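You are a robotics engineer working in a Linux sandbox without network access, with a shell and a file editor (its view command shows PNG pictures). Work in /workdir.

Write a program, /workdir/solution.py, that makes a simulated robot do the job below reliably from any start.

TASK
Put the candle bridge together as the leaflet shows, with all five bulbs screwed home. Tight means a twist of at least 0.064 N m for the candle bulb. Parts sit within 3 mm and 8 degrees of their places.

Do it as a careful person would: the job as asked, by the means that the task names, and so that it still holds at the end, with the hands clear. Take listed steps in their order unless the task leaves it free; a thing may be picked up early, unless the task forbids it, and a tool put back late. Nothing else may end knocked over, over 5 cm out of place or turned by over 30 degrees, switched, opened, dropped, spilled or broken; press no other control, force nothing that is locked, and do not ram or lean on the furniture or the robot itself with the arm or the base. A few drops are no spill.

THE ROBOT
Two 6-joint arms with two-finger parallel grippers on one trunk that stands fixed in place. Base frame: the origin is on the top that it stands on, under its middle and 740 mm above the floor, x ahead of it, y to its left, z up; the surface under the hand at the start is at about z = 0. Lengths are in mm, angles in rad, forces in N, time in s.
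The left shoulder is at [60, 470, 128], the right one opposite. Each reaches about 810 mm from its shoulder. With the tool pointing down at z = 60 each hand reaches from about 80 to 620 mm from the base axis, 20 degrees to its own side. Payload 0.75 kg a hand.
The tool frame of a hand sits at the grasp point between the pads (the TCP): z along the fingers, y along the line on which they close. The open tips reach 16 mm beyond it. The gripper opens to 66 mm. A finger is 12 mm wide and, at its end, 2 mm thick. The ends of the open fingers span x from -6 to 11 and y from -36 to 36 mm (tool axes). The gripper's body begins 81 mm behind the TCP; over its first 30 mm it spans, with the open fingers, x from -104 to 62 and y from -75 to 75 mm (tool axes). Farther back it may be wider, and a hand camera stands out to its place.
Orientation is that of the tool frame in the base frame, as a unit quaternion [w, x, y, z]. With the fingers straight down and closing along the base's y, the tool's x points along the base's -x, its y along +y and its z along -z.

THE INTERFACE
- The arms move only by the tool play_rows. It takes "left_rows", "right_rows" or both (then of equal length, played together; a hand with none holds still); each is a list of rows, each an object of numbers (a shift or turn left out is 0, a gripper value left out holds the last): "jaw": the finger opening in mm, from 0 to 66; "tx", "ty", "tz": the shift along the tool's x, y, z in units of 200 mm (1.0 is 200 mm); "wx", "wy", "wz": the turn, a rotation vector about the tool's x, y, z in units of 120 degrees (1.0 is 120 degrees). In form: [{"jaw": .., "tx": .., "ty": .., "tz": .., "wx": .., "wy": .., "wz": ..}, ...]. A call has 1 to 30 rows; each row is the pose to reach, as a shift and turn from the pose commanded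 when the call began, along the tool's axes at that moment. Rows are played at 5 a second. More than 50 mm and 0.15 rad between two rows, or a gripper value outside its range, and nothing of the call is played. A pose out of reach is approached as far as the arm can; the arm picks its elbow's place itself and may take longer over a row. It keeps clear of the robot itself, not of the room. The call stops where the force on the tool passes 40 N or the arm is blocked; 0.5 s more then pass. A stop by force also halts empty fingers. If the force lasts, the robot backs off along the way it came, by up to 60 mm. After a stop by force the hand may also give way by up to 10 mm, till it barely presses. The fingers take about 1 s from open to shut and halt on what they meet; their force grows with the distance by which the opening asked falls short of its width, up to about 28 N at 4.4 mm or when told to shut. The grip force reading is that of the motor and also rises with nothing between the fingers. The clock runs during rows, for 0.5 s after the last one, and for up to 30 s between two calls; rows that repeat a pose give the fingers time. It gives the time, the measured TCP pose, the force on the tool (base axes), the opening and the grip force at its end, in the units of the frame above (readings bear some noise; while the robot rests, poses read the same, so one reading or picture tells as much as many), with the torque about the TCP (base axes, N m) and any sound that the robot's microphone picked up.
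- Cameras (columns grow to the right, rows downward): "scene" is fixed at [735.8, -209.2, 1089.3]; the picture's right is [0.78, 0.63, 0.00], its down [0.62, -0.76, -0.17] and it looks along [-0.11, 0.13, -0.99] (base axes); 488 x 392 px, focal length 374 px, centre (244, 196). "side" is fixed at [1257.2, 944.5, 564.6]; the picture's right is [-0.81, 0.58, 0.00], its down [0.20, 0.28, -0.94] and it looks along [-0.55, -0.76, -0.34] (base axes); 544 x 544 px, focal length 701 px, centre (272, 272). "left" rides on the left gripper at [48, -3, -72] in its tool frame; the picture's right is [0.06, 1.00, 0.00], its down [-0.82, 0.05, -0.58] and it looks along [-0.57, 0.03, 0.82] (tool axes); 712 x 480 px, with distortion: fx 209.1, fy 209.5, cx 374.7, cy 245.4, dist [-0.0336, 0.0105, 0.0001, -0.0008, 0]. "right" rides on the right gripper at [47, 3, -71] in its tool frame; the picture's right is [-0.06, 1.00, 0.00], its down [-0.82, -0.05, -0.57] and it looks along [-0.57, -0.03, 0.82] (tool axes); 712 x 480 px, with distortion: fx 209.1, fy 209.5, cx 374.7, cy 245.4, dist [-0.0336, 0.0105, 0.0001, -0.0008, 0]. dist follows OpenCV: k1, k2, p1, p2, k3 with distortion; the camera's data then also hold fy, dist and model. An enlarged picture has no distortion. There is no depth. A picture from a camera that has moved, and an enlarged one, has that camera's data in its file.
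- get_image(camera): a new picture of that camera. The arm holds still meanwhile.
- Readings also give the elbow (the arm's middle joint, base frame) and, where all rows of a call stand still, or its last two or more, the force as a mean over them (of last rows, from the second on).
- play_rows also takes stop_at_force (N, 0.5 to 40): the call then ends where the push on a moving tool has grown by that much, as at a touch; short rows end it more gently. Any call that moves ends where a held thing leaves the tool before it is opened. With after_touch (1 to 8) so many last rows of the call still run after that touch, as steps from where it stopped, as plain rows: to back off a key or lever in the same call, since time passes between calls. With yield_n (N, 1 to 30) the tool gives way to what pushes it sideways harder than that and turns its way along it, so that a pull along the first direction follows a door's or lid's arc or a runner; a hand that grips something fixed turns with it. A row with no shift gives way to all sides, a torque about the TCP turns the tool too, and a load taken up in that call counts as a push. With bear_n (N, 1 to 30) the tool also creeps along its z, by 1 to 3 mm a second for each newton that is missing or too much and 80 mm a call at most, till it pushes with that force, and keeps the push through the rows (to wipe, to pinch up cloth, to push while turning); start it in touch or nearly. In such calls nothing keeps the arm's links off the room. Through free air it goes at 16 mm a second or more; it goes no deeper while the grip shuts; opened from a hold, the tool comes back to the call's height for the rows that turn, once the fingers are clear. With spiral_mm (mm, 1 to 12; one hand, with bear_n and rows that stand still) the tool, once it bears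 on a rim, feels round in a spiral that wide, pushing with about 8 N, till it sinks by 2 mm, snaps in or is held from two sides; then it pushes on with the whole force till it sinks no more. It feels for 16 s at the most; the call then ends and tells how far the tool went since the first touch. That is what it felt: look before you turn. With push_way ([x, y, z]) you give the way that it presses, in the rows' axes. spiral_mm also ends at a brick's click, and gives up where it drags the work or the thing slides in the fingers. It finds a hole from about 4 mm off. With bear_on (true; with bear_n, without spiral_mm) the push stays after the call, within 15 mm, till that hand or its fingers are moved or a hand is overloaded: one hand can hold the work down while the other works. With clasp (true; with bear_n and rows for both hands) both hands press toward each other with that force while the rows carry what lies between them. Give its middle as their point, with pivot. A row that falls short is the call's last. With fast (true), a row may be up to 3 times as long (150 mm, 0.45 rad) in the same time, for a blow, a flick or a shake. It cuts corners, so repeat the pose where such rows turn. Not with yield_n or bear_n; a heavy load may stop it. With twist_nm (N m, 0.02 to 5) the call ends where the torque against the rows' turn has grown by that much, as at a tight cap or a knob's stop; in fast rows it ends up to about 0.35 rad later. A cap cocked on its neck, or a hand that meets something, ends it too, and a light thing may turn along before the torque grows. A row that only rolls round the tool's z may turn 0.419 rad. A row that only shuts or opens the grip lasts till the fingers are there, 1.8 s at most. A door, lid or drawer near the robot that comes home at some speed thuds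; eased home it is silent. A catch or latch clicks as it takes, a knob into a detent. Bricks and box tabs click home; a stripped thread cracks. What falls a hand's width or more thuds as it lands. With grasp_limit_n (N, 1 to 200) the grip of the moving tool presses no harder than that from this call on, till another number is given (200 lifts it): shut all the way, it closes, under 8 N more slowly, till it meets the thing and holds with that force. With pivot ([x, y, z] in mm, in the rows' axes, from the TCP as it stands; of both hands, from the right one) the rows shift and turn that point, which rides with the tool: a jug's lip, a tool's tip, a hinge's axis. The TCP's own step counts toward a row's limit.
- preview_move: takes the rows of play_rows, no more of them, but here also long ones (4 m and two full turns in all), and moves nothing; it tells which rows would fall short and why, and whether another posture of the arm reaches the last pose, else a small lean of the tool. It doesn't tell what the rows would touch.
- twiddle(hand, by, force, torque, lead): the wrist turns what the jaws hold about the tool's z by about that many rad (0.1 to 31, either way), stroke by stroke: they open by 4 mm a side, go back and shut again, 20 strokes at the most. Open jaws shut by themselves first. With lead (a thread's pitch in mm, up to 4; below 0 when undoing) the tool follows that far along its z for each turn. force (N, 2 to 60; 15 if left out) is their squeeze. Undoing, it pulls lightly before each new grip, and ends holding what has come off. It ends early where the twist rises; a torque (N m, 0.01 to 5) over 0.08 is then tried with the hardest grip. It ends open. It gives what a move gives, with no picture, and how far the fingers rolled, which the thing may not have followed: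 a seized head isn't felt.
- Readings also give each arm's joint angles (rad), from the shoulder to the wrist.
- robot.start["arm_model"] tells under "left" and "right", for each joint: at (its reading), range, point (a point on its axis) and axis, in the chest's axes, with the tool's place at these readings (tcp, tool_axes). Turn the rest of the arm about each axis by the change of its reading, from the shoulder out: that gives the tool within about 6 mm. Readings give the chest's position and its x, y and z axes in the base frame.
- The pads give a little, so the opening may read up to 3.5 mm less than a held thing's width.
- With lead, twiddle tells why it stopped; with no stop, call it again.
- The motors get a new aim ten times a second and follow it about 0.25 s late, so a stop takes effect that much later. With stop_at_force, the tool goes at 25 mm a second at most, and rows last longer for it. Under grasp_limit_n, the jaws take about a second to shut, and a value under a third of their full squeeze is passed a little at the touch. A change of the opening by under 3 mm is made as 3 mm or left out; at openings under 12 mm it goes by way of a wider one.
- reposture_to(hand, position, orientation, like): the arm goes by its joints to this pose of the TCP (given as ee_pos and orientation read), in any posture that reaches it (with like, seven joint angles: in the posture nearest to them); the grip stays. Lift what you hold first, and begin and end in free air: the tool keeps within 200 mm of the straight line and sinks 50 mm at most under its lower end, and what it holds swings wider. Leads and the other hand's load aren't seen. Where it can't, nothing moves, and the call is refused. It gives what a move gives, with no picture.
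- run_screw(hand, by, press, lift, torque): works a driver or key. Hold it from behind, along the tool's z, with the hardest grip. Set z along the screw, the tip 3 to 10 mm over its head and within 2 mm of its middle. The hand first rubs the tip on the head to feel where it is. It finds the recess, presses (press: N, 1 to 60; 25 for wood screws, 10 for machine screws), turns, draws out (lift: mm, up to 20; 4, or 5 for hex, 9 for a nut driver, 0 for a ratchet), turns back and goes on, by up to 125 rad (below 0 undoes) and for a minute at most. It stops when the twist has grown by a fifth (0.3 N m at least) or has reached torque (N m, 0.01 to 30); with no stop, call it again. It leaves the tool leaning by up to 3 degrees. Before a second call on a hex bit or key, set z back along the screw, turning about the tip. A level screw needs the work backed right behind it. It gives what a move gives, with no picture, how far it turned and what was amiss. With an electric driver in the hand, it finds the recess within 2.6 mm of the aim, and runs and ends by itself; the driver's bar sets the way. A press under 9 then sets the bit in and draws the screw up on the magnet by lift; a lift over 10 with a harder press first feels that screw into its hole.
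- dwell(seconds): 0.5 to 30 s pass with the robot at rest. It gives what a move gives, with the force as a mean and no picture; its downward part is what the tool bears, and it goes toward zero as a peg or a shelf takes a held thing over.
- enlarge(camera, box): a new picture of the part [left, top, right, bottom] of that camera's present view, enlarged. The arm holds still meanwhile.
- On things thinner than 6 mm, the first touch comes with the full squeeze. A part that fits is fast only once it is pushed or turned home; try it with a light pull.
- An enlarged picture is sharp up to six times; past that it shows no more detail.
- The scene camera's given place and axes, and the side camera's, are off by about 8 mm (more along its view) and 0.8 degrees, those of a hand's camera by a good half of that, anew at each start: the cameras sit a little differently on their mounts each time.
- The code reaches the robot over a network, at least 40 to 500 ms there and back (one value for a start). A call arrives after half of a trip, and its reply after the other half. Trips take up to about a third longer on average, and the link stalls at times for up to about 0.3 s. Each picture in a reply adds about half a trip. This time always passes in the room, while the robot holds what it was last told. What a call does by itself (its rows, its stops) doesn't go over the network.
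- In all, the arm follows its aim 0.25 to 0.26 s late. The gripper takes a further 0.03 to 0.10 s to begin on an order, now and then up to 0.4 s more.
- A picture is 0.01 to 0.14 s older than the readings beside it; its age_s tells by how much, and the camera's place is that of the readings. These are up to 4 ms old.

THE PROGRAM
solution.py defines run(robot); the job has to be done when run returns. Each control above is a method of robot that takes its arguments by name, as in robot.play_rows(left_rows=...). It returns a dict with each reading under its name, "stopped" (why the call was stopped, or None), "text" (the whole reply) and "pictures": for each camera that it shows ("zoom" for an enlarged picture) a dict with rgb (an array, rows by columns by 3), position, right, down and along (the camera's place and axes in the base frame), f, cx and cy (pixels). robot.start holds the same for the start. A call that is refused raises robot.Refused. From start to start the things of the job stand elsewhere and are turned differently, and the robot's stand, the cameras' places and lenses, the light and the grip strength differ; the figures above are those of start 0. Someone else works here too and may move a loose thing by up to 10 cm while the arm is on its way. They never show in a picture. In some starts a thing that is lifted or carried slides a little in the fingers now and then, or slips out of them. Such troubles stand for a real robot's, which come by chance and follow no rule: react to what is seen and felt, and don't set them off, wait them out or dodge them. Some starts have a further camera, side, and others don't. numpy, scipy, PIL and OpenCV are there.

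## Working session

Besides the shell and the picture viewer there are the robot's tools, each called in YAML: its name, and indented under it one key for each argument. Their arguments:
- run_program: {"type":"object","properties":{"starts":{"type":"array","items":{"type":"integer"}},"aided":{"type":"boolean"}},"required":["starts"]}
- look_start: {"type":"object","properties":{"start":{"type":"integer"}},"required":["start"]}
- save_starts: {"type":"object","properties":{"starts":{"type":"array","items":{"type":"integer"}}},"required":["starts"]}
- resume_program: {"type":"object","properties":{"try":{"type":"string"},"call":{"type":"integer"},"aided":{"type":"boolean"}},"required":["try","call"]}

Start 0 reads:
t: 0.0
left_ee_pos: [327.5, 133.6, 267.0]
left_orientation: [-0.007, 0.003, 1.0, 0.009]
left_force: [-0.3, 0.0, 0.1]
left_torque: [-0.05, 0.0, 0.02]
left_opening: 65.9
left_gripper_force: 0.1
left_joint angles: [0.899, 0.286, 0.0, 1.058, 0.0, 1.82, 0.894]
left_elbow: [147.9, 359.2, 398.9]
right_ee_pos: [271.4, -96.0, 278.6]
right_orientation: [-0.006, -0.004, 1.0, -0.01]
right_force: [0.9, -0.1, -0.4]
right_torque: [0.0, -0.02, -0.02]
right_opening: 65.9
right_gripper_force: 0.1
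right_joint angles: [1.056, 0.298, 0.0, 0.998, 0.002, 1.868, 1.047]
right_elbow: [132.0, -343.9, 396.9]
chest position: [-0.2, -0.0, 128.0]
chest axes: [[1.0, -0.0002, 0.0], [0.0002, 1.0, 0.0], [0.0, 0.0, 1.0]]
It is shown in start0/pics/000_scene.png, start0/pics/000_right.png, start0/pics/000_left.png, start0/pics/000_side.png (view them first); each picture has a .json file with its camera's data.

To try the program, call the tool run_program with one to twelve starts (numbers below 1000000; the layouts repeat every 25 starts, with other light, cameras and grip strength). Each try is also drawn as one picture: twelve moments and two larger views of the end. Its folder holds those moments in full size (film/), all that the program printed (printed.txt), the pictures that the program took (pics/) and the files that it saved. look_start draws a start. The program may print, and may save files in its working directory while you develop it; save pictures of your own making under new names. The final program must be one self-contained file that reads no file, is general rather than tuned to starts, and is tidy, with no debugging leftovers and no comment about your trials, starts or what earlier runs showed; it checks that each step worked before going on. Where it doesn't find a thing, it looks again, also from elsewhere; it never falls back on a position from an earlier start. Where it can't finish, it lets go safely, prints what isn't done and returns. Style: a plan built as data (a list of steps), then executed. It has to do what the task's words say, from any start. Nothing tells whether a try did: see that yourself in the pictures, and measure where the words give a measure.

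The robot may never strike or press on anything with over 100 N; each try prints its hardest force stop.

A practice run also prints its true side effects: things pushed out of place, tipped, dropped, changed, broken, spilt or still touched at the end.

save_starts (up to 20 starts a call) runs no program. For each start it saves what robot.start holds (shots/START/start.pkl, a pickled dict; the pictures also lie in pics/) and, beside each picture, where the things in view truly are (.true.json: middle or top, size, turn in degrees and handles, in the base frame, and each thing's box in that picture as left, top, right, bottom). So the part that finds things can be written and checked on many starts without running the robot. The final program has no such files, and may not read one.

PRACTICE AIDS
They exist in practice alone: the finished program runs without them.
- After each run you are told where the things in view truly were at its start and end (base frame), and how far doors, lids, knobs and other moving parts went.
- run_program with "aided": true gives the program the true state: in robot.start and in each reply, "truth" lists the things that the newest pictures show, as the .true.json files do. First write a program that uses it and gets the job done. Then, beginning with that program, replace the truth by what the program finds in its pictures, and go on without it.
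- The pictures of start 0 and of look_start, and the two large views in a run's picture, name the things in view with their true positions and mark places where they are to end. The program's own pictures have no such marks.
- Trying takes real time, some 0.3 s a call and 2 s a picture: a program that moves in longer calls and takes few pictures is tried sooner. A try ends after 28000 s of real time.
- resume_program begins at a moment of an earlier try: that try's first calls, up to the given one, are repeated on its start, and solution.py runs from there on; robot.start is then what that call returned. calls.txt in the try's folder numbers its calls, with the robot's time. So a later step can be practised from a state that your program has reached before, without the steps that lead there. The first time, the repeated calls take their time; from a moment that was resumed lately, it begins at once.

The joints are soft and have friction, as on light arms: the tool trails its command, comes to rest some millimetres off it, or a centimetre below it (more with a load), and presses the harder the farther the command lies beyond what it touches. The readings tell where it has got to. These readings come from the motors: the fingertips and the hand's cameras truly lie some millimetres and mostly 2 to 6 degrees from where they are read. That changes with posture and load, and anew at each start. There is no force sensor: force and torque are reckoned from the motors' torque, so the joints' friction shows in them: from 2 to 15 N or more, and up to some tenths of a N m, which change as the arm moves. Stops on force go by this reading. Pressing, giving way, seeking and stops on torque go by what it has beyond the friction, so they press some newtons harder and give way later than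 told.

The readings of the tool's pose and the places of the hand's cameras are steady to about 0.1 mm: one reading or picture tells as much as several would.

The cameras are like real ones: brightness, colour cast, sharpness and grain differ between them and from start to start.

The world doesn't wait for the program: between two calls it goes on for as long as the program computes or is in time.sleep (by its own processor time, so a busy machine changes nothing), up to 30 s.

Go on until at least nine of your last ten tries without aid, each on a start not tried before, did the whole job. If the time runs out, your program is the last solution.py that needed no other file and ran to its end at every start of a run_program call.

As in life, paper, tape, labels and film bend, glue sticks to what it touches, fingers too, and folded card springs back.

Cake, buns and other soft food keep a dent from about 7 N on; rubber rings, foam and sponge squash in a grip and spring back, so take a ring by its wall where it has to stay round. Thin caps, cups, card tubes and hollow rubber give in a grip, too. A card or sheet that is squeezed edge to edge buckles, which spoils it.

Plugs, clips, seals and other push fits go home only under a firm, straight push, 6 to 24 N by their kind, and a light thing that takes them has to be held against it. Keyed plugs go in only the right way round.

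```bash
cd /workdir; ls -laR . | head -60; nproc; free -g; python3 -c "import cv2, scipy, numpy; print(cv2.__version__, scipy.__version__, numpy.__version__)"
```

```text
.:
total 16
drwxr-xr-x  4 agent agent 4096 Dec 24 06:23 .
drwxr-xr-x 22 root  root  4096 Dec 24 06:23 ..
drwxr-xr-x  2 agent agent 4096 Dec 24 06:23 pics
drwxr-xr-x  3 agent agent 4096 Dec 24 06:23 start0

./pics:
total 8
drwxr-xr-x 2 agent agent 4096 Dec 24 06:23 .
drwxr-xr-x 4 agent agent 4096 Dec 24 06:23 ..

./start0:
total 12
drwxr-xr-x 3 agent agent 4096 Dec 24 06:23 .
drwxr-xr-x 4 agent agent 4096 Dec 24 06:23 ..
drwxr-xr-x 2 agent agent 4096 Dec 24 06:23 pics

./start0/pics:
total 1716
drwxr-xr-x 2 agent agent   4096 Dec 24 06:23 .
drwxr-xr-x 3 agent agent   4096 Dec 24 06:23 ..
-rw-r--r-- 1 agent agent    274 Jan  1  1970 000_left.json
-rw-r--r-- 1 agent agent 499370 Jan  1  1970 000_left.png
-rw-r--r-- 1 agent agent    276 Jan  1  1970 000_right.json
-rw-r--r-- 1 agent agent 398977 Jan  1  1970 000_right.png
-rw-r--r-- 1 agent agent    195 Jan  1  1970 000_scene.json
-rw-r--r-- 1 agent agent 336193 Jan  1  1970 000_scene.png
-rw-r--r-- 1 agent agent    196 Jan  1  1970 000_side.json
-rw-r--r-- 1 agent agent 488889 Jan  1  1970 000_side.png
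2
               total        used        free      shared  buff/cache   available
Mem:               3           0           3           0           0           3
Swap:              0           0           0
4.12.0 1.16.1 2.3.5
```

View /workdir/start0/pics/000_scene.png

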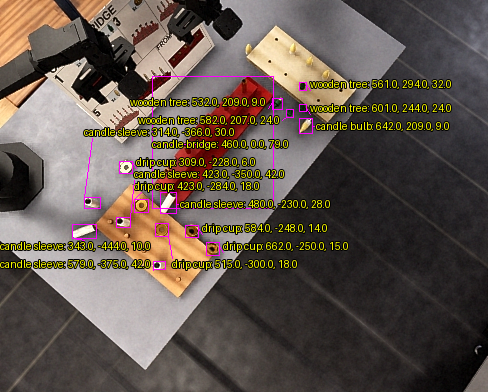

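View /workdir/start0/pics/000_right.png

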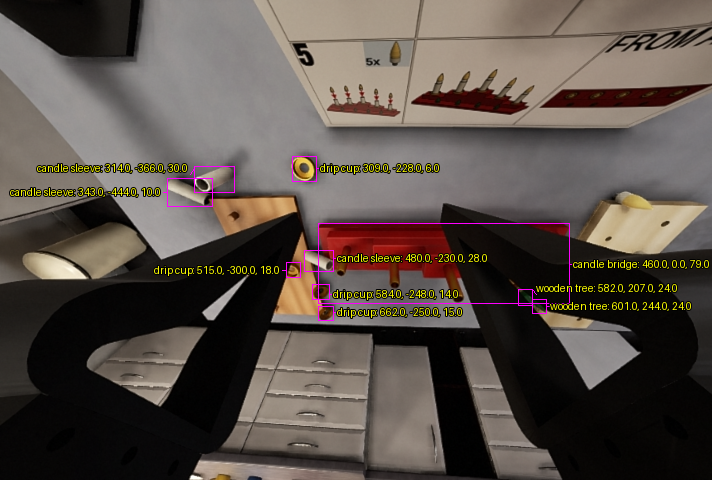

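View /workdir/start0/pics/000_left.png

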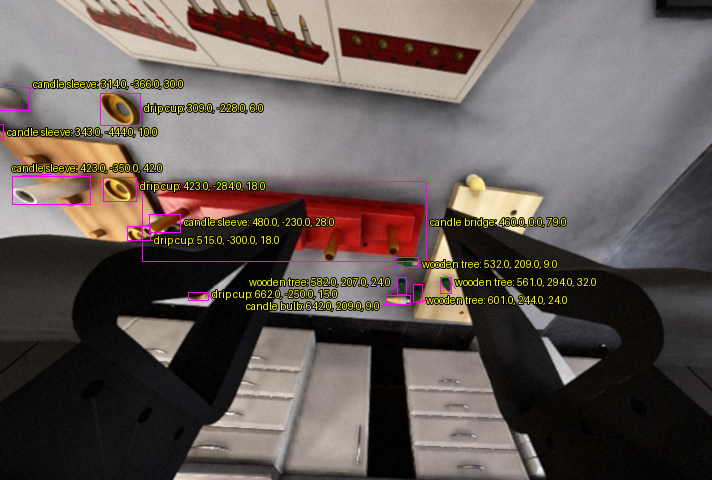

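View /workdir/start0/pics/000_side.png

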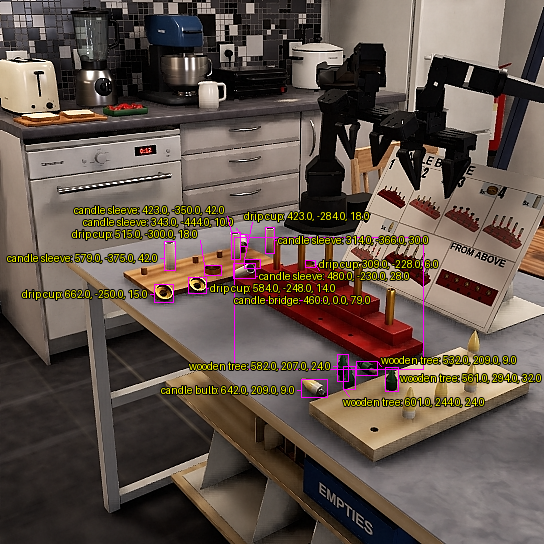

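save_starts:
  starts: [0,1,2,3,4,5,6,7,8,9,10,11,12,13,14,15,16,17,18,19]

```text
shots/0: start.pkl, pics/000_scene.true.json, pics/000_right.true.json, pics/000_left.true.json, pics/000_side.true.json
shots/1: start.pkl, pics/000_scene.true.json, pics/000_right.true.json, pics/000_left.true.json, pics/000_side.true.json
shots/2: start.pkl, pics/000_scene.true.json, pics/000_right.true.json, pics/000_left.true.json, pics/000_side.true.json
shots/3: start.pkl, pics/000_scene.true.json, pics/000_right.true.json, pics/000_left.true.json, pics/000_side.true.json
shots/4: start.pkl, pics/000_scene.true.json, pics/000_right.true.json, pics/000_left.true.json, pics/000_side.true.json
shots/5: start.pkl, pics/000_scene.true.json, pics/000_right.true.json, pics/000_left.true.json, pics/000_side.true.json
shots/6: start.pkl, pics/000_scene.true.json, pics/000_right.true.json, pics/000_left.true.json, pics/000_side.true.json
shots/7: start.pkl, pics/000_scene.true.json, pics/000_right.true.json, pics/000_left.true.json, pics/000_side.true.json
shots/8: start.pkl, pics/000_scene.true.json, pics/000_right.true.json, pics/000_left.true.json, pics/000_side.true.json
shots/9: start.pkl, pics/000_scene.true.json, pics/000_right.true.json, pics/000_left.true.json, pics/000_side.true.json
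shots/10: start.pkl, pics/000_scene.true.json, pics/000_right.true.json, pics/000_left.true.json, pics/000_side.true.json
shots/11: start.pkl, pics/000_scene.true.json, pics/000_right.true.json, pics/000_left.true.json, pics/000_side.true.json
shots/12: start.pkl, pics/000_scene.true.json, pics/000_right.true.json, pics/000_left.true.json, pics/000_side.true.json
shots/13: start.pkl, pics/000_scene.true.json, pics/000_right.true.json, pics/000_left.true.json, pics/000_side.true.json
shots/14: start.pkl, pics/000_scene.true.json, pics/000_right.true.json, pics/000_left.true.json, pics/000_side.true.json
shots/15: start.pkl, pics/000_scene.true.json, pics/000_right.true.json, pics/000_left.true.json, pics/000_side.true.json
shots/16: start.pkl, pics/000_scene.true.json, pics/000_right.true.json, pics/000_left.true.json, pics/000_side.true.json
shots/17: start.pkl, pics/000_scene.true.json, pics/000_right.true.json, pics/000_left.true.json, pics/000_side.true.json
shots/18: start.pkl, pics/000_scene.true.json, pics/000_right.true.json, pics/000_left.true.json, pics/000_side.true.json
shots/19: start.pkl, pics/000_scene.true.json, pics/000_right.true.json, pics/000_left.true.json, pics/000_side.true.json
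```

```bash
cd /workdir; cat start0/pics/*.json; ls -R shots | head -40
```

```text
{"position": [281.0, 130.5, 340.2], "right": [-0.0554, 0.9983, 0.0183], "down": [0.8247, 0.0354, 0.5645], "along": [0.5628, 0.0463, -0.8253], "f": 209.1, "cx": 374.7, "cy": 245.4, "fy": 209.5, "dist": [-0.0336, 0.0105, 0.0001, -0.0008, 0], "model": "radial", "age_s": 0.053}{"position": [224.9, -91.2, 351.3], "right": [0.0514, 0.9985, -0.0196], "down": [0.8242, -0.0312, 0.5654], "along": [0.5639, -0.0453, -0.8246], "f": 209.1, "cx": 374.7, "cy": 245.4, "fy": 209.5, "dist": [-0.0336, 0.0105, 0.0001, -0.0008, 0], "model": "radial", "age_s": 0.039}{"position": [735.8, -209.2, 1089.3], "right": [0.7754, 0.6315, 0.0], "down": [0.6224, -0.7642, -0.1693], "along": [-0.1069, 0.1313, -0.9856], "f": 373.6, "cx": 244.0, "cy": 196.0, "age_s": 0.06}{"position": [1257.2, 944.5, 564.6], "right": [-0.8142, 0.5806, 0.0], "down": [0.1994, 0.2796, -0.9392], "along": [-0.5453, -0.7646, -0.3434], "f": 701.3, "cx": 272.0, "cy": 272.0, "age_s": 0.059}shots:
0
1
10
11
12
13
14
15
16
17
18
19
2
3
4
5
6
7
8
9

shots/0:
pics
start.pkl

shots/0/pics:
000_left.json
000_left.png
000_left.true.json
000_right.json
000_right.png
000_right.true.json
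000_scene.json
000_scene.png
000_scene.true.json
000_side.json
000_side.png
000_side.true.json
```

```bash
cd /workdir; cat shots/0/pics/000_scene.true.json; echo; python3 -c "
import pickle
s=pickle.load(open('shots/0/start.pkl','rb'))
for k,v in s.items():
    if k=='pictures':
        for c,p in v.items(): print(c,{a:(b if a!='rgb' else b.shape) for a,b in p.items()})
    else: print(k,':',v)
"
```

```text
{"time_s": 0.0, "things": [{"name": "candle bridge", "centre": [460.0, 0.0, 79.0], "size": [440.0, 100.0, 157.0], "yaw": 90.0, "tilt": 0, "foot_top_z": [0.0, 157.0], "box": [152, 76, 273, 208]}, {"name": "drip cup", "centre": [662.0, -250.0, 15.0], "size": [36.0, 34.0, 11.0], "yaw": 31.0, "tilt": 38, "foot_top_z": [-4.0, 35.0], "box": [206, 242, 219, 255]}, {"name": "candle sleeve", "centre": [343.0, -444.0, 10.0], "size": [22.0, 21.0, 60.0], "yaw": 150.0, "tilt": 90, "foot_top_z": [-4.0, 25.0], "box": [72, 224, 96, 238]}, {"name": "drip cup", "centre": [584.0, -248.0, 14.0], "size": [36.0, 34.0, 11.0], "yaw": 147.0, "tilt": 34, "foot_top_z": [-4.0, 32.0], "box": [185, 225, 198, 237]}, {"name": "candle sleeve", "centre": [579.0, -375.0, 42.0], "size": [22.0, 21.0, 60.0], "yaw": 90.0, "tilt": 0, "foot_top_z": [12.0, 72.0], "box": [153, 261, 165, 269]}, {"name": "drip cup", "centre": [515.0, -300.0, 18.0], "size": [36.0, 34.0, 11.0], "yaw": 90.0, "tilt": 0, "foot_top_z": [12.0, 23.0], "box": [155, 223, 168, 236]}, {"name": "candle sleeve", "centre": [480.0, -230.0, 28.0], "size": [22.0, 21.0, 60.0], "yaw": -3.0, "tilt": 59, "foot_top_z": [2.0, 53.0], "box": [160, 192, 176, 213]}, {"name": "drip cup", "centre": [423.0, -284.0, 18.0], "size": [36.0, 34.0, 11.0], "yaw": -152.0, "tilt": 0, "foot_top_z": [12.0, 23.0], "box": [134, 199, 148, 212]}, {"name": "candle sleeve",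 "centre": [423.0, -350.0, 42.0], "size": [22.0, 21.0, 60.0], "yaw": 176.0, "tilt": 0, "foot_top_z": [12.0, 72.0], "box": [116, 217, 130, 227]}, {"name": "drip cup", "centre": [309.0, -228.0, 6.0], "size": [36.0, 34.0, 11.0], "yaw": -8.0, "tilt": 0, "foot_top_z": [0.0, 11.0], "box": [119, 161, 132, 173]}, {"name": "candle sleeve", "centre": [314.0, -366.0, 30.0], "size": [22.0, 21.0, 60.0], "yaw": 178.0, "tilt": 0, "foot_top_z": [0.0, 60.0], "box": [84, 197, 100, 208]}, {"name": "wooden tree", "centre": [582.0, 207.0, 24.0], "size": [18.0, 18.0, 47.0], "yaw": 65.0, "tilt": 0, "foot_top_z": [0.0, 47.0], "box": [286, 109, 293, 117]}, {"name": "wooden tree", "centre": [561.0, 294.0, 32.0], "size": [18.0, 18.0, 47.0], "yaw": 88.0, "tilt": 0, "foot_top_z": [8.0, 55.0], "box": [299, 82, 306, 90]}, {"name": "wooden tree", "centre": [532.0, 209.0, 9.0], "size": [18.0, 18.0, 47.0], "yaw": -2.0, "tilt": 90, "foot_top_z": [-2.0, 20.0], "box": [272, 98, 282, 109]}, {"name": "wooden tree", "centre": [601.0, 244.0, 24.0], "size": [18.0, 18.0, 47.0], "yaw": -101.0, "tilt": 0, "foot_top_z": [0.0, 47.0], "box": [299, 104, 306, 111]}, {"name": "candle bulb", "centre": [642.0, 209.0, 9.0], "size": [18.0, 18.0, 56.0], "yaw": 1.0, "tilt": 90, "foot_top_z": [-2.0, 20.0], "box": [299, 118, 312, 133]}]}
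stopped : None
text : t: 0.0
left_ee_pos: [327.5, 133.6, 267.0]
left_orientation: [-0.007, 0.003, 1.0, 0.009]
left_force: [-0.3, 0.0, 0.1]
left_torque: [-0.05, 0.0, 0.02]
left_opening: 65.9
left_gripper_force: 0.1
left_joint angles: [0.899, 0.286, 0.0, 1.058, 0.0, 1.82, 0.894]
left_elbow: [147.9, 359.2, 398.9]
right_ee_pos: [271.4, -96.0, 278.6]
right_orientation: [-0.006, -0.004, 1.0, -0.01]
right_force: [0.9, -0.1, -0.4]
right_torque: [0.0, -0.02, -0.02]
right_opening: 65.9
right_gripper_force: 0.1
right_joint angles: [1.056, 0.298, 0.0, 0.998, 0.002, 1.868, 1.047]
right_elbow: [132.0, -343.9, 396.9]
chest position: [-0.2, -0.0, 128.0]
chest axes: [[1.0, -0.0002, 0.0], [0.0002, 1.0, 0.0], [0.0, 0.0, 1.0]]
t : 0.0
left_ee_pos : [327.5, 133.6, 267.0]
left_orientation : [-0.007, 0.003, 1.0, 0.009]
left_force : [-0.3, 0.0, 0.1]
left_torque : [-0.05, 0.0, 0.02]
left_opening : 65.9
left_gripper_force : 0.1
left_joint angles : [0.899, 0.286, 0.0, 1.058, 0.0, 1.82, 0.894]
left_elbow : [147.9, 359.2, 398.9]
right_ee_pos : [271.4, -96.0, 278.6]
right_orientation : [-0.006, -0.004, 1.0, -0.01]
right_force : [0.9, -0.1, -0.4]
right_torque : [0.0, -0.02, -0.02]
right_opening : 65.9
right_gripper_force : 0.1
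right_joint angles : [1.056, 0.298, 0.0, 0.998, 0.002, 1.868, 1.047]
right_elbow : [132.0, -343.9, 396.9]
chest position : [-0.2, -0.0, 128.0]
chest axes : [[1.0, -0.0002, 0.0], [0.0002, 1.0, 0.0], [0.0, 0.0, 1.0]]
scene {'position': array([ 735.8, -209.2, 1089.3]), 'right': array([0.7754, 0.6315, 0.    ]), 'down': array([ 0.6224, -0.7642, -0.1693]), 'along': array([-0.1069,  0.1313, -0.9856]), 'f': 373.6, 'cx': 244.0, 'cy': 196.0, 'age_s': 0.06, 'rgb': (392, 488, 3)}
right {'position': array([224.9, -91.2, 351.3]), 'right': array([ 0.0514,  0.9985, -0.0196]), 'down': array([ 0.8242, -0.0312,  0.5654]), 'along': array([ 0.5639, -0.0453, -0.8246]), 'f': 209.1, 'cx': 374.7, 'cy': 245.4, 'fy': 209.5, 'dist': array([-0.0336,  0.0105,  0.0001, -0.0008,  0.    ]), 'model': 'radial', 'age_s': 0.039, 'rgb': (480, 712, 3)}
left {'position': array([281. , 130.5, 340.2]), 'right': array([-0.0554,  0.9983,  0.0183]), 'down': array([0.8247, 0.0354, 0.5645]), 'along': array([ 0.5628,  0.0463, -0.8253]), 'f': 209.1, 'cx': 374.7, 'cy': 245.4, 'fy': 209.5, 'dist': array([-0.0336,  0.0105,  0.0001, -0.0008,  0.    ]), 'model': 'radial', 'age_s': 0.053, 'rgb': (480, 712, 3)}
side {'position': array([1257.2,  944.5,  564.6]), 'right': array([-0.8142,  0.5806,  0.    ]), 'down': array([ 0.1994,  0.2796, -0.9392]), 'along': array([-0.5453, -0.7646, -0.3434]), 'f': 701.3, 'cx': 272.0, 'cy': 272.0, 'age_s': 0.059, 'rgb': (544, 544, 3)}
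arm_model : {'left': {'at': [0.89919, 0.28623, 0.0, 1.05715, 0.00017, 1.82073, 0.89378], 'range': [[-3.05433, 3.05433], [-1.81514, 1.22173], [0.0, 0.0], [0.03491, 3.10669], [-3.05433, 3.05433], [-1.8326, 2.19911], [-3.05433, 3.05433]], 'point': [[60.0, 470.0, -48.0], [60.0, 470.0, 0.0], [60.0, 470.0, 0.0], [148.3, 359.0, 271.0], [269.5, 206.4, 316.1], [330.1, 130.2, 338.6], [328.6, 132.0, 233.9]], 'axis': [[0.0, 0.0, -1.0], [0.7828, 0.6222, 0.0], [0.0, 0.0, 0.0], [0.7828, 0.6222, 0.0], [-0.6062, 0.7627, -0.2255], [0.7829, 0.6222, -0.0002], [0.0142, -0.0176, 0.9997]], 'slides': [False, False, False, False, False, False, False], 'tcp': [327.4, 133.7, 139.0], 'tool_axes': [[-0.9999, 0.0045, 0.0135], [0.0047, 0.9998, 0.0175], [-0.0134, 0.0176, -0.9998]]}, 'right': {'at': [1.05558, 0.29932, 0.0, 0.99815, 0.00227, 1.86698, 1.0472], 'range': [[-3.05433, 3.05433], [-1.81514, 1.22173], [0.0, 0.0], [0.03491, 3.10669], [-3.05433, 3.05433], [-1.8326, 2.19911], [-3.05433, 3.05433]], 'point': [[60.0, -470.0, -48.0], [60.0, -470.0, 0.0], [60.0, -470.0, 0.0], [131.6, -343.5, 269.1], [226.5, -175.9, 323.1], [274.0, -92.2, 350.1], [272.6, -94.1, 245.4]], 'axis': [[0.0, 0.0, 1.0], [-0.8702, 0.4928, 0.0], [0.0, 0.0, 0.0], [-0.8702, 0.4928, 0.0], [0.4745, 0.8378, 0.27], [-0.8705, 0.4922, 0.0021], [-0.013, -0.0187, -0.9997]], 'slides': [False, False, False, False, False, False, False], 'tcp': [271.4, -95.9, 150.5], 'tool_axes': [[-0.9999, -0.0081, 0.0124], [-0.0083, 0.9998, -0.0186], [-0.0122, -0.0187, -0.9998]]}}
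```

save_starts:
  starts: [20,21,22,23,24,25,26,27,28,29]

```text
shots/20: start.pkl, pics/000_scene.true.json, pics/000_right.true.json, pics/000_left.true.json, pics/000_side.true.json
shots/21: start.pkl, pics/000_scene.true.json, pics/000_right.true.json, pics/000_left.true.json, pics/000_side.true.json
shots/22: start.pkl, pics/000_scene.true.json, pics/000_right.true.json, pics/000_left.true.json, pics/000_side.true.json
shots/23: start.pkl, pics/000_scene.true.json, pics/000_right.true.json, pics/000_left.true.json, pics/000_side.true.json
shots/24: start.pkl, pics/000_scene.true.json, pics/000_right.true.json, pics/000_left.true.json, pics/000_side.true.json
shots/25: start.pkl, pics/000_scene.true.json, pics/000_right.true.json, pics/000_left.true.json, pics/000_side.true.json
shots/26: start.pkl, pics/000_scene.true.json, pics/000_right.true.json, pics/000_left.true.json, pics/000_side.true.json
shots/27: start.pkl, pics/000_scene.true.json, pics/000_right.true.json, pics/000_left.true.json, pics/000_side.true.json
shots/28: start.pkl, pics/000_scene.true.json, pics/000_right.true.json, pics/000_left.true.json, pics/000_side.true.json
shots/29: start.pkl, pics/000_scene.true.json, pics/000_right.true.json, pics/000_left.true.json, pics/000_side.true.json
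```

```bash
cd /workdir; cat > lay.py <<'E'
import json,glob,sys
for s in map(int,sys.argv[1:]):
    seen={}
    for f in sorted(glob.glob(f'shots/{s}/pics/*.true.json')):
        for t in json.load(open(f))['things']:
            seen[(t['name'],tuple(t['centre']))]=t
    print('--- start',s)
    for k in sorted(seen):
        t=seen[k]; print(' ',t['name'],t['centre'],t['size'],'yaw',t['yaw'],'tilt',t['tilt'],t['foot_top_z'],{a:b for a,b in t.items() if a not in('name','centre','size','yaw','tilt','foot_top_z','box')})
E
python3 lay.py 0 1 2 3 4 25
python3 -c "
from PIL import Image
ims=[Image.open(f'shots/{s}/pics/000_scene.png') for s in range(12)]
W=max(i.width for i in ims);H=max(i.height for i in ims)
print([i.size for i in ims])
m=Image.new('RGB',(W*4,H*3))
for k,i in enumerate(ims): m.paste(i,(k%4*W,k//4*H))
m.save('m.png')
"
```

```text
--- start 0
  candle bridge [460.0, 0.0, 79.0] [440.0, 100.0, 157.0] yaw 90.0 tilt 0 [0.0, 157.0] {}
  candle bulb [642.0, 209.0, 9.0] [18.0, 18.0, 56.0] yaw 1.0 tilt 90 [-2.0, 20.0] {}
  candle sleeve [314.0, -366.0, 30.0] [22.0, 21.0, 60.0] yaw 178.0 tilt 0 [0.0, 60.0] {}
  candle sleeve [343.0, -444.0, 10.0] [22.0, 21.0, 60.0] yaw 150.0 tilt 90 [-4.0, 25.0] {}
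  candle sleeve [423.0, -350.0, 42.0] [22.0, 21.0, 60.0] yaw 176.0 tilt 0 [12.0, 72.0] {}
  candle sleeve [480.0, -230.0, 28.0] [22.0, 21.0, 60.0] yaw -3.0 tilt 59 [2.0, 53.0] {}
  candle sleeve [579.0, -375.0, 42.0] [22.0, 21.0, 60.0] yaw 90.0 tilt 0 [12.0, 72.0] {}
  drip cup [309.0, -228.0, 6.0] [36.0, 34.0, 11.0] yaw -8.0 tilt 0 [0.0, 11.0] {}
  drip cup [423.0, -284.0, 18.0] [36.0, 34.0, 11.0] yaw -152.0 tilt 0 [12.0, 23.0] {}
  drip cup [515.0, -300.0, 18.0] [36.0, 34.0, 11.0] yaw 90.0 tilt 0 [12.0, 23.0] {}
  drip cup [584.0, -248.0, 14.0] [36.0, 34.0, 11.0] yaw 147.0 tilt 34 [-4.0, 32.0] {}
  drip cup [662.0, -250.0, 15.0] [36.0, 34.0, 11.0] yaw 31.0 tilt 38 [-4.0, 35.0] {}
  wooden tree [532.0, 209.0, 9.0] [18.0, 18.0, 47.0] yaw -2.0 tilt 90 [-2.0, 20.0] {}
  wooden tree [561.0, 294.0, 32.0] [18.0, 18.0, 47.0] yaw 88.0 tilt 0 [8.0, 55.0] {}
  wooden tree [582.0, 207.0, 24.0] [18.0, 18.0, 47.0] yaw 65.0 tilt 0 [0.0, 47.0] {}
  wooden tree [601.0, 244.0, 24.0] [18.0, 18.0, 47.0] yaw -101.0 tilt 0 [0.0, 47.0] {}
--- start 1
  candle bridge [460.0, -14.0, 79.0] [440.0, 100.0, 157.0] yaw 87.0 tilt 0 [0.0, 157.0] {}
  candle bulb [591.0, 406.0, 28.0] [18.0, 18.0, 56.0] yaw -166.0 tilt 0 [0.0, 56.0] {}
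  candle sleeve [369.0, -354.0, 42.0] [22.0, 21.0, 60.0] yaw -163.0 tilt 0 [12.0, 72.0] {}
  candle sleeve [392.0, -465.0, 10.0] [22.0, 21.0, 60.0] yaw 2.0 tilt 90 [-3.0, 24.0] {}
  candle sleeve [451.0, -375.0, 42.0] [22.0, 21.0, 60.0] yaw 90.0 tilt 0 [12.0, 72.0] {}
  candle sleeve [492.0, -393.0, 42.0] [22.0, 21.0, 60.0] yaw -121.0 tilt 0 [12.0, 72.0] {}
  candle sleeve [579.0, -375.0, 42.0] [22.0, 21.0, 60.0] yaw 90.0 tilt 0 [12.0, 72.0] {}
  drip cup [318.0, -244.0, 6.0] [36.0, 34.0, 11.0] yaw 104.0 tilt 0 [0.0, 11.0] {}
  drip cup [455.0, -277.0, 18.0] [36.0, 34.0, 11.0] yaw 110.0 tilt 0 [12.0, 23.0] {}
  drip cup [515.0, -300.0, 18.0] [36.0, 34.0, 11.0] yaw 90.0 tilt 0 [12.0, 23.0] {}
  drip cup [577.0, -319.0, 18.0] [36.0, 34.0, 11.0] yaw 169.0 tilt 0 [12.0, 23.0] {}
  drip cup [630.0, -425.0, 13.0] [36.0, 34.0, 11.0] yaw 22.0 tilt 27 [-2.0, 28.0] {}
  wooden tree [419.0, 290.0, 32.0] [18.0, 18.0, 47.0] yaw 90.0 tilt 0 [8.0, 55.0] {}
  wooden tree [483.0, 290.0, 32.0] [18.0, 18.0, 47.0] yaw 90.0 tilt 0 [8.0, 55.0] {}
  wooden tree [518.0, 246.0, 24.0] [18.0, 18.0, 47.0] yaw 65.0 tilt 0 [0.0, 47.0] {}
  wooden tree [583.0, 209.0, 24.0] [18.0, 18.0, 47.0] yaw 26.0 tilt 0 [0.0, 47.0] {}
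--- start 2
  candle bridge [464.0, -81.0, 79.0] [440.0, 100.0, 157.0] yaw 91.0 tilt 0 [0.0, 157.0] {}
  candle bulb [482.0, 334.0, 9.0] [18.0, 18.0, 56.0] yaw 161.0 tilt 90 [-2.0, 20.0] {}
  candle sleeve [331.0, -465.0, 30.0] [22.0, 21.0, 60.0] yaw -100.0 tilt 0 [0.0, 60.0] {}
  candle sleeve [421.0, -455.0, 42.0] [22.0, 21.0, 60.0] yaw -113.0 tilt 0 [12.0, 72.0] {}
  candle sleeve [433.0, -504.0, 42.0] [22.0, 21.0, 60.0] yaw -160.0 tilt 0 [12.0, 72.0] {}
  candle sleeve [539.0, -493.0, 42.0] [22.0, 21.0, 60.0] yaw -126.0 tilt 0 [12.0, 72.0] {}
  candle sleeve [579.0, -475.0, 42.0] [22.0, 21.0, 60.0] yaw 90.0 tilt 0 [12.0, 72.0] {}
  drip cup [343.0, -333.0, 6.0] [36.0, 34.0, 11.0] yaw -168.0 tilt 0 [0.0, 11.0] {}
  drip cup [451.0, -400.0, 18.0] [36.0, 34.0, 11.0] yaw 90.0 tilt 0 [12.0, 23.0] {}
  drip cup [523.0, -357.0, 18.0] [36.0, 34.0, 11.0] yaw 85.0 tilt 0 [12.0, 23.0] {}
  drip cup [567.0, -415.0, 18.0] [36.0, 34.0, 11.0] yaw 111.0 tilt 0 [12.0, 23.0] {}
  drip cup [664.0, -350.0, 15.0] [36.0, 34.0, 11.0] yaw 67.0 tilt 40 [-3.0, 34.0] {}
  wooden tree [419.0, 190.0, 32.0] [18.0, 18.0, 47.0] yaw 90.0 tilt 0 [8.0, 55.0] {}
  wooden tree [483.0, 190.0, 32.0] [18.0, 18.0, 47.0] yaw 90.0 tilt 0 [8.0, 55.0] {}
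  wooden tree [601.0, 115.0, 24.0] [18.0, 18.0, 47.0] yaw -70.0 tilt 0 [0.0, 47.0] {}
  wooden tree [611.0, 190.0, 32.0] [18.0, 18.0, 47.0] yaw 90.0 tilt 0 [8.0, 55.0] {}
--- start 3
  candle bridge [429.0, 9.0, 79.0] [440.0, 100.0, 157.0] yaw 95.0 tilt 0 [0.0, 157.0] {}
  candle bulb [685.0, 311.0, 28.0] [18.0, 18.0, 56.0] yaw 103.0 tilt 0 [0.0, 56.0] {}
  candle sleeve [315.0, -349.0, 30.0] [22.0, 21.0, 60.0] yaw -179.0 tilt 0 [0.0, 60.0] {}
  candle sleeve [408.0, -386.0, 42.0] [22.0, 21.0, 60.0] yaw 134.0 tilt 0 [12.0, 72.0] {}
  candle sleeve [520.0, -219.0, 10.0] [22.0, 21.0, 60.0] yaw 1.0 tilt 90 [0.0, 21.0] {}
  candle sleeve [571.0, -358.0, 42.0] [22.0, 21.0, 60.0] yaw -76.0 tilt 0 [12.0, 72.0] {}
  candle sleeve [628.0, -262.0, 42.0] [22.0, 21.0, 60.0] yaw 139.0 tilt 0 [12.0, 72.0] {}
  drip cup [311.0, -287.0, 6.0] [36.0, 34.0, 11.0] yaw 76.0 tilt 0 [0.0, 11.0] {}
  drip cup [441.0, -321.0, 18.0] [36.0, 34.0, 11.0] yaw -113.0 tilt 0 [12.0, 23.0] {}
  drip cup [515.0, -300.0, 18.0] [36.0, 34.0, 11.0] yaw 90.0 tilt 0 [12.0, 23.0] {}
  drip cup [579.0, -300.0, 18.0] [36.0, 34.0, 11.0] yaw 90.0 tilt 0 [12.0, 23.0] {}
  drip cup [676.0, -430.0, 12.0] [36.0, 34.0, 11.0] yaw 79.0 tilt 23 [-2.0, 26.0] {}
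  wooden tree [419.0, 290.0, 32.0] [18.0, 18.0, 47.0] yaw 90.0 tilt 0 [8.0, 55.0] {}
  wooden tree [483.0, 290.0, 32.0] [18.0, 18.0, 47.0] yaw 90.0 tilt 0 [8.0, 55.0] {}
  wooden tree [538.0, 218.0, 24.0] [18.0, 18.0, 47.0] yaw 137.0 tilt 0 [0.0, 47.0] {}
  wooden tree [596.0, 215.0, 24.0] [18.0, 18.0, 47.0] yaw -16.0 tilt 0 [0.0, 47.0] {}
--- start 4
  candle bridge [432.0, -86.0, 79.0] [440.0, 100.0, 157.0] yaw 90.0 tilt 0 [0.0, 157.0] {}
  candle bulb [628.0, 112.0, 9.0] [18.0, 18.0, 56.0] yaw -4.0 tilt 90 [-2.0, 20.0] {}
  candle sleeve [365.0, -324.0, 10.0] [22.0, 21.0, 60.0] yaw 5.0 tilt 90 [-3.0, 24.0] {}
  candle sleeve [453.0, -327.0, 23.0] [22.0, 21.0, 60.0] yaw 158.0 tilt 64 [-4.0, 49.0] {}
  candle sleeve [539.0, -493.0, 42.0] [22.0, 21.0, 60.0] yaw 174.0 tilt 0 [12.0, 72.0] {}
  candle sleeve [574.0, -332.0, 30.0] [22.0, 21.0, 60.0] yaw -177.0 tilt 0 [0.0, 60.0] {}
  candle sleeve [636.0, -411.0, 42.0] [22.0, 21.0, 60.0] yaw -91.0 tilt 0 [12.0, 72.0] {}
  drip cup [313.0, -396.0, 6.0] [36.0, 34.0, 11.0] yaw -120.0 tilt 0 [0.0, 11.0] {}
  drip cup [451.0, -400.0, 18.0] [36.0, 34.0, 11.0] yaw 90.0 tilt 0 [12.0, 23.0] {}
  drip cup [523.0, -359.0, 18.0] [36.0, 34.0, 11.0] yaw 160.0 tilt 0 [12.0, 23.0] {}
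  drip cup [579.0, -400.0, 18.0] [36.0, 34.0, 11.0] yaw 90.0 tilt 0 [12.0, 23.0] {}
  drip cup [690.0, -463.0, 12.0] [36.0, 34.0, 11.0] yaw -83.0 tilt 22 [-1.0, 24.0] {}
  wooden tree [413.0, 208.0, 32.0] [18.0, 18.0, 47.0] yaw 88.0 tilt 0 [8.0, 55.0] {}
  wooden tree [541.0, 144.0, 24.0] [18.0, 18.0, 47.0] yaw -6.0 tilt 0 [0.0, 47.0] {}
  wooden tree [565.0, 111.0, 24.0] [18.0, 18.0, 47.0] yaw -93.0 tilt 0 [0.0, 47.0] {}
  wooden tree [605.0, 203.0, 32.0] [18.0, 18.0, 47.0] yaw 88.0 tilt 0 [8.0, 55.0] {}
--- start 25
  candle bridge [460.0, 0.0, 79.0] [440.0, 100.0, 157.0] yaw 90.0 tilt 0 [0.0, 157.0] {}
  candle bulb [642.0, 209.0, 9.0] [18.0, 18.0, 56.0] yaw 1.0 tilt 90 [-2.0, 20.0] {}
  candle sleeve [314.0, -366.0, 30.0] [22.0, 21.0, 60.0] yaw 178.0 tilt 0 [0.0, 60.0] {}
  candle sleeve [343.0, -444.0, 10.0] [22.0, 21.0, 60.0] yaw 150.0 tilt 90 [-4.0, 25.0] {}
  candle sleeve [423.0, -350.0, 42.0] [22.0, 21.0, 60.0] yaw 176.0 tilt 0 [12.0, 72.0] {}
  candle sleeve [480.0, -230.0, 28.0] [22.0, 21.0, 60.0] yaw -3.0 tilt 59 [2.0, 53.0] {}
  candle sleeve [579.0, -375.0, 42.0] [22.0, 21.0, 60.0] yaw 90.0 tilt 0 [12.0, 72.0] {}
  drip cup [309.0, -228.0, 6.0] [36.0, 34.0, 11.0] yaw -8.0 tilt 0 [0.0, 11.0] {}
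  drip cup [423.0, -284.0, 18.0] [36.0, 34.0, 11.0] yaw -152.0 tilt 0 [12.0, 23.0] {}
  drip cup [515.0, -300.0, 18.0] [36.0, 34.0, 11.0] yaw 90.0 tilt 0 [12.0, 23.0] {}
  drip cup [584.0, -248.0, 14.0] [36.0, 34.0, 11.0] yaw 147.0 tilt 34 [-4.0, 32.0] {}
  drip cup [662.0, -250.0, 15.0] [36.0, 34.0, 11.0] yaw 31.0 tilt 38 [-4.0, 35.0] {}
  wooden tree [532.0, 209.0, 9.0] [18.0, 18.0, 47.0] yaw -2.0 tilt 90 [-2.0, 20.0] {}
  wooden tree [561.0, 294.0, 32.0] [18.0, 18.0, 47.0] yaw 88.0 tilt 0 [8.0, 55.0] {}
  wooden tree [582.0, 207.0, 24.0] [18.0, 18.0, 47.0] yaw 65.0 tilt 0 [0.0, 47.0] {}
  wooden tree [601.0, 244.0, 24.0] [18.0, 18.0, 47.0] yaw -101.0 tilt 0 [0.0, 47.0] {}
[(488, 392), (488, 392), (488, 392), (488, 392), (488, 392), (488, 392), (488, 392), (488, 392), (488, 392), (488, 392), (488, 392), (488, 392)]
```

View /workdir/m.png

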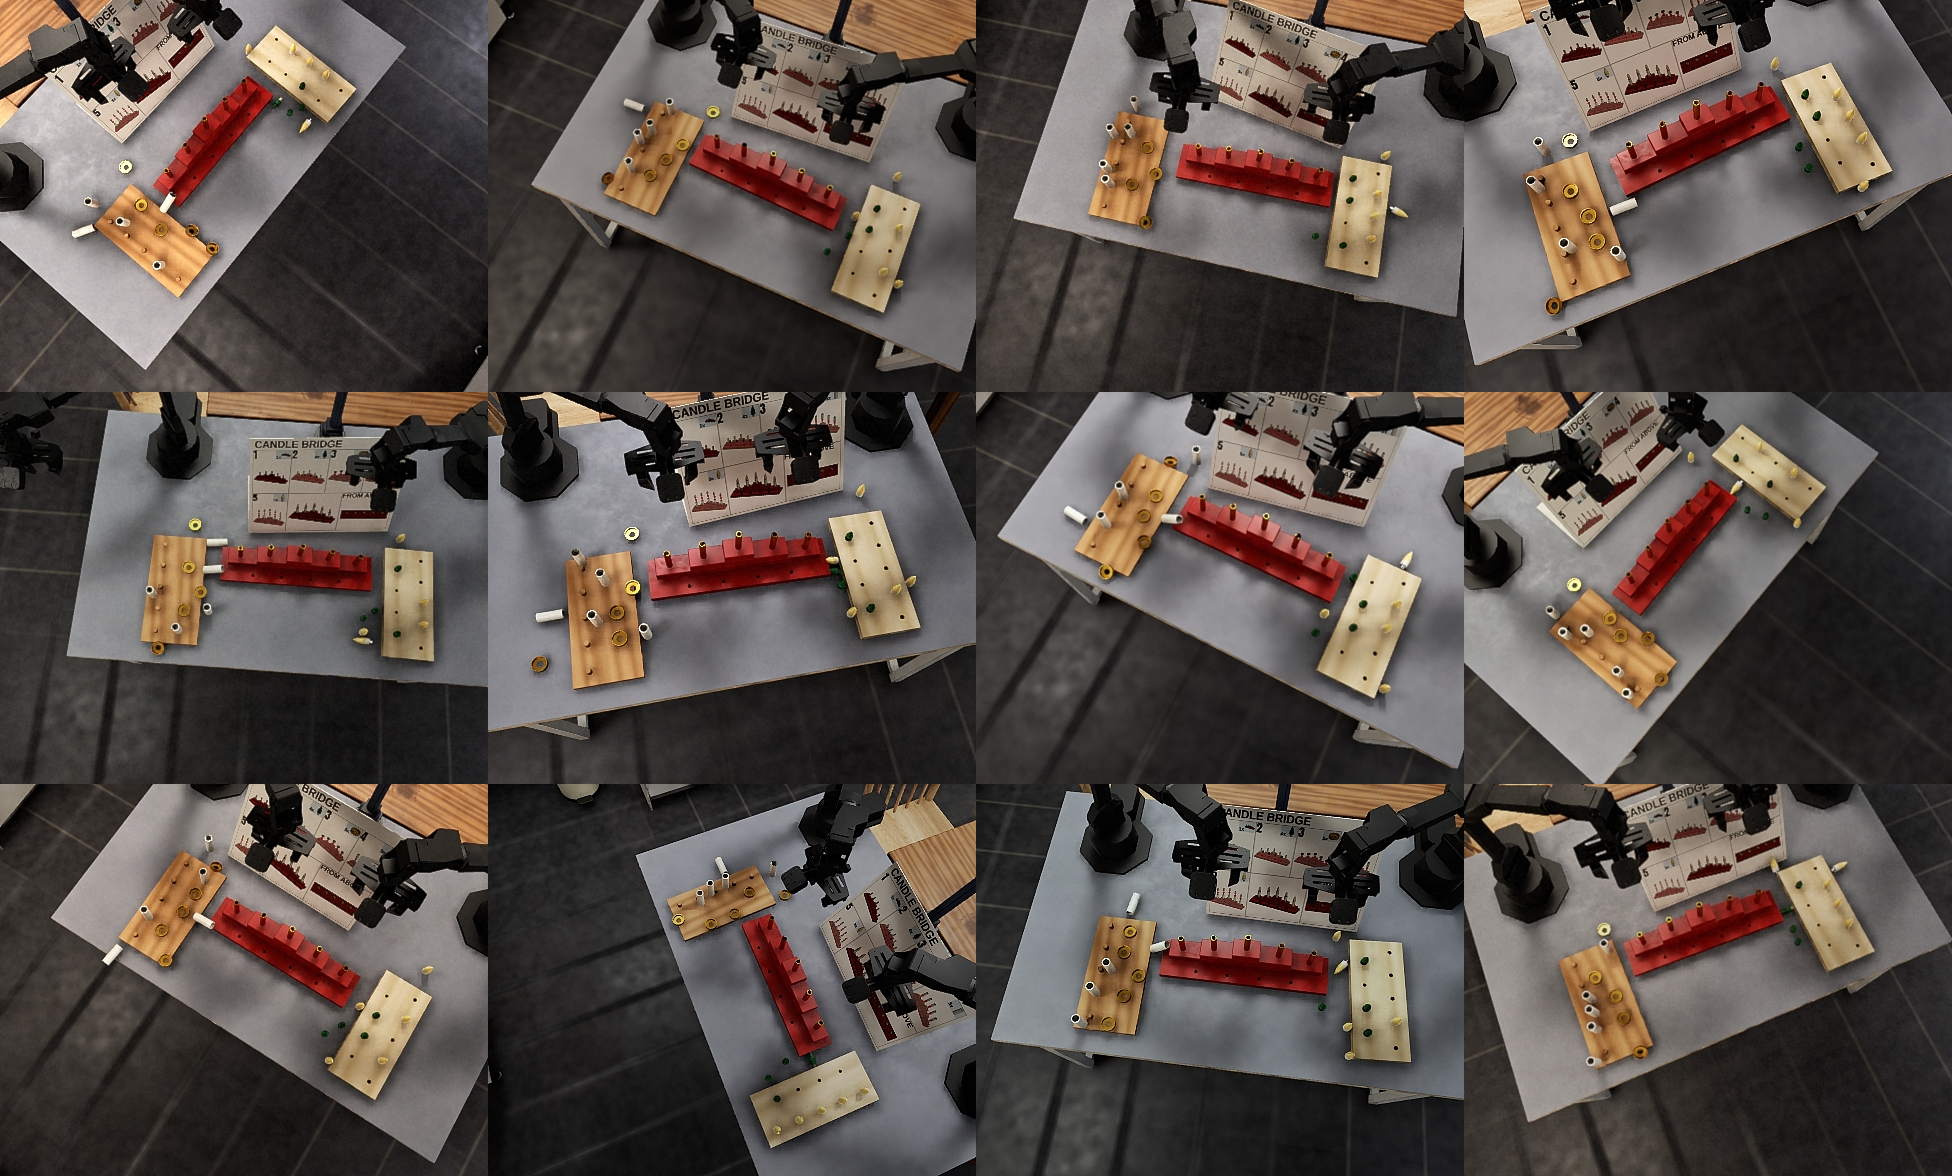

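```bash
cd /workdir; for s in $(seq 0 24); do python3 lay.py $s; done > layouts.txt; grep -c . layouts.txt; awk '{print $1,$2}' layouts.txt | sort | uniq -c | sort -rn | head; grep bridge layouts.txt; grep bulb layouts.txt
cat > solution.py <<'E'
import numpy as np
def run(robot):
    print([m for m in dir(robot) if not m.startswith('_')])
    print(robot.start.keys())
    r=robot.enlarge(camera='scene',box=[240,30,410,150])
    print(r['text']); print({k:(v if k!='rgb' else v.shape) for k,v in r['pictures']['zoom'].items()})
    r=robot.enlarge(camera='scene',box=[210,150,380,210])
    r=robot.enlarge(camera='scene',box=[130,110,250,260])
    r=robot.enlarge(camera='scene',box=[330,130,450,280])
    print({k:(v if k!='rgb' else v.shape) for k,v in r['pictures']['zoom'].items()})
    r=robot.enlarge(camera='right',box=[200,0,712,200])
    print({k:(v if k!='rgb' else v.shape) for k,v in r['pictures']['zoom'].items()})
    r=robot.enlarge(camera='left',box=[0,0,712,480])
    print({k:(v if k!='rgb' else v.shape) for k,v in r['pictures']['zoom'].items()})
    print(r.get('truth'))
E
```

```text
425
    125 drip cup
    125 candle sleeve
    100 wooden tree
     25 candle bulb
     25 candle bridge
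     25 --- start
  candle bridge [460.0, 0.0, 79.0] [440.0, 100.0, 157.0] yaw 90.0 tilt 0 [0.0, 157.0] {}
  candle bridge [460.0, -14.0, 79.0] [440.0, 100.0, 157.0] yaw 87.0 tilt 0 [0.0, 157.0] {}
  candle bridge [464.0, -81.0, 79.0] [440.0, 100.0, 157.0] yaw 91.0 tilt 0 [0.0, 157.0] {}
  candle bridge [429.0, 9.0, 79.0] [440.0, 100.0, 157.0] yaw 95.0 tilt 0 [0.0, 157.0] {}
  candle bridge [432.0, -86.0, 79.0] [440.0, 100.0, 157.0] yaw 90.0 tilt 0 [0.0, 157.0] {}
  candle bridge [451.0, 3.0, 79.0] [440.0, 100.0, 157.0] yaw 88.0 tilt 0 [0.0, 157.0] {}
  candle bridge [460.0, 0.0, 79.0] [440.0, 100.0, 157.0] yaw 90.0 tilt 0 [0.0, 157.0] {}
  candle bridge [457.0, -106.0, 79.0] [440.0, 100.0, 157.0] yaw 92.0 tilt 0 [0.0, 157.0] {}
  candle bridge [460.0, 0.0, 79.0] [440.0, 100.0, 157.0] yaw 90.0 tilt 0 [0.0, 157.0] {}
  candle bridge [451.0, -8.0, 79.0] [440.0, 100.0, 157.0] yaw 89.0 tilt 0 [0.0, 157.0] {}
  candle bridge [410.0, -50.0, 79.0] [440.0, 100.0, 157.0] yaw 90.0 tilt 0 [0.0, 157.0] {}
  candle bridge [388.0, -62.0, 79.0] [440.0, 100.0, 157.0] yaw 88.0 tilt 0 [0.0, 157.0] {}
  candle bridge [460.0, 0.0, 79.0] [440.0, 100.0, 157.0] yaw 90.0 tilt 0 [0.0, 157.0] {}
  candle bridge [460.0, 0.0, 79.0] [440.0, 100.0, 157.0] yaw 90.0 tilt 0 [0.0, 157.0] {}
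  candle bridge [460.0, 0.0, 79.0] [440.0, 100.0, 157.0] yaw 90.0 tilt 0 [0.0, 157.0] {}
  candle bridge [441.0, 0.0, 79.0] [440.0, 100.0, 157.0] yaw 89.0 tilt 0 [0.0, 157.0] {}
  candle bridge [483.0, -6.0, 79.0] [440.0, 100.0, 157.0] yaw 96.0 tilt 0 [0.0, 157.0] {}
  candle bridge [456.0, 15.0, 79.0] [440.0, 100.0, 157.0] yaw 95.0 tilt 0 [0.0, 157.0] {}
  candle bridge [456.0, -8.0, 79.0] [440.0, 100.0, 157.0] yaw 94.0 tilt 0 [0.0, 157.0] {}
  candle bridge [448.0, -6.0, 79.0] [440.0, 100.0, 157.0] yaw 91.0 tilt 0 [0.0, 157.0] {}
  candle bridge [460.0, 0.0, 79.0] [440.0, 100.0, 157.0] yaw 90.0 tilt 0 [0.0, 157.0] {}
  candle bridge [457.0, -2.0, 79.0] [440.0, 100.0, 157.0] yaw 90.0 tilt 0 [0.0, 157.0] {}
  candle bridge [447.0, -8.0, 79.0] [440.0, 100.0, 157.0] yaw 94.0 tilt 0 [0.0, 157.0] {}
  candle bridge [453.0, -100.0, 79.0] [440.0, 100.0, 157.0] yaw 91.0 tilt 0 [0.0, 157.0] {}
  candle bridge [430.0, -4.0, 79.0] [440.0, 100.0, 157.0] yaw 87.0 tilt 0 [0.0, 157.0] {}
  candle bulb [642.0, 209.0, 9.0] [18.0, 18.0, 56.0] yaw 1.0 tilt 90 [-2.0, 20.0] {}
  candle bulb [591.0, 406.0, 28.0] [18.0, 18.0, 56.0] yaw -166.0 tilt 0 [0.0, 56.0] {}
  candle bulb [482.0, 334.0, 9.0] [18.0, 18.0, 56.0] yaw 161.0 tilt 90 [-2.0, 20.0] {}
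  candle bulb [685.0, 311.0, 28.0] [18.0, 18.0, 56.0] yaw 103.0 tilt 0 [0.0, 56.0] {}
  candle bulb [628.0, 112.0, 9.0] [18.0, 18.0, 56.0] yaw -4.0 tilt 90 [-2.0, 20.0] {}
  candle bulb [561.0, 406.0, 28.0] [18.0, 18.0, 56.0] yaw 123.0 tilt 0 [0.0, 56.0] {}
  candle bulb [645.0, 408.0, 28.0] [18.0, 18.0, 56.0] yaw 3.0 tilt 0 [0.0, 56.0] {}
  candle bulb [682.0, 164.0, 28.0] [18.0, 18.0, 56.0] yaw -132.0 tilt 0 [0.0, 56.0] {}
  candle bulb [653.0, 258.0, 28.0] [18.0, 18.0, 56.0] yaw 87.0 tilt 0 [0.0, 56.0] {}
  candle bulb [643.0, 360.0, 38.0] [18.0, 18.0, 56.0] yaw 90.0 tilt 0 [10.0, 66.0] {}
  candle bulb [613.0, 231.0, 28.0] [18.0, 18.0, 56.0] yaw 3.0 tilt 0 [0.0, 56.0] {}
  candle bulb [355.0, 381.0, 9.0] [18.0, 18.0, 56.0] yaw 8.0 tilt 90 [0.0, 19.0] {}
  candle bulb [710.0, 229.0, 9.0] [18.0, 18.0, 56.0] yaw -126.0 tilt 90 [-4.0, 21.0] {}
  candle bulb [541.0, 458.0, 9.0] [18.0, 18.0, 56.0] yaw 0.0 tilt 90 [-4.0, 21.0] {}
  candle bulb [624.0, 242.0, 28.0] [18.0, 18.0, 56.0] yaw 176.0 tilt 0 [0.0, 56.0] {}
  candle bulb [535.0, 407.0, 28.0] [18.0, 18.0, 56.0] yaw -120.0 tilt 0 [0.0, 56.0] {}
  candle bulb [685.0, 322.0, 28.0] [18.0, 18.0, 56.0] yaw 5.0 tilt 0 [0.0, 56.0] {}
  candle bulb [549.0, 455.0, 9.0] [18.0, 18.0, 56.0] yaw -156.0 tilt 90 [-2.0, 20.0] {}
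  candle bulb [641.0, 244.0, 28.0] [18.0, 18.0, 56.0] yaw -168.0 tilt 0 [0.0, 56.0] {}
  candle bulb [647.0, 375.0, 38.0] [18.0, 18.0, 56.0] yaw 85.0 tilt 0 [10.0, 66.0] {}
  candle bulb [610.0, 450.0, 9.0] [18.0, 18.0, 56.0] yaw 178.0 tilt 90 [-2.0, 20.0] {}
  candle bulb [655.0, 458.0, 9.0] [18.0, 18.0, 56.0] yaw -166.0 tilt 90 [-3.0, 21.0] {}
  candle bulb [549.0, 405.0, 28.0] [18.0, 18.0, 56.0] yaw 75.0 tilt 0 [0.0, 56.0] {}
  candle bulb [713.0, 264.0, 9.0] [18.0, 18.0, 56.0] yaw 90.0 tilt 90 [0.0, 18.0] {}
  candle bulb [490.0, 409.0, 28.0] [18.0, 18.0, 56.0] yaw 139.0 tilt 0 [0.0, 56.0] {}
```

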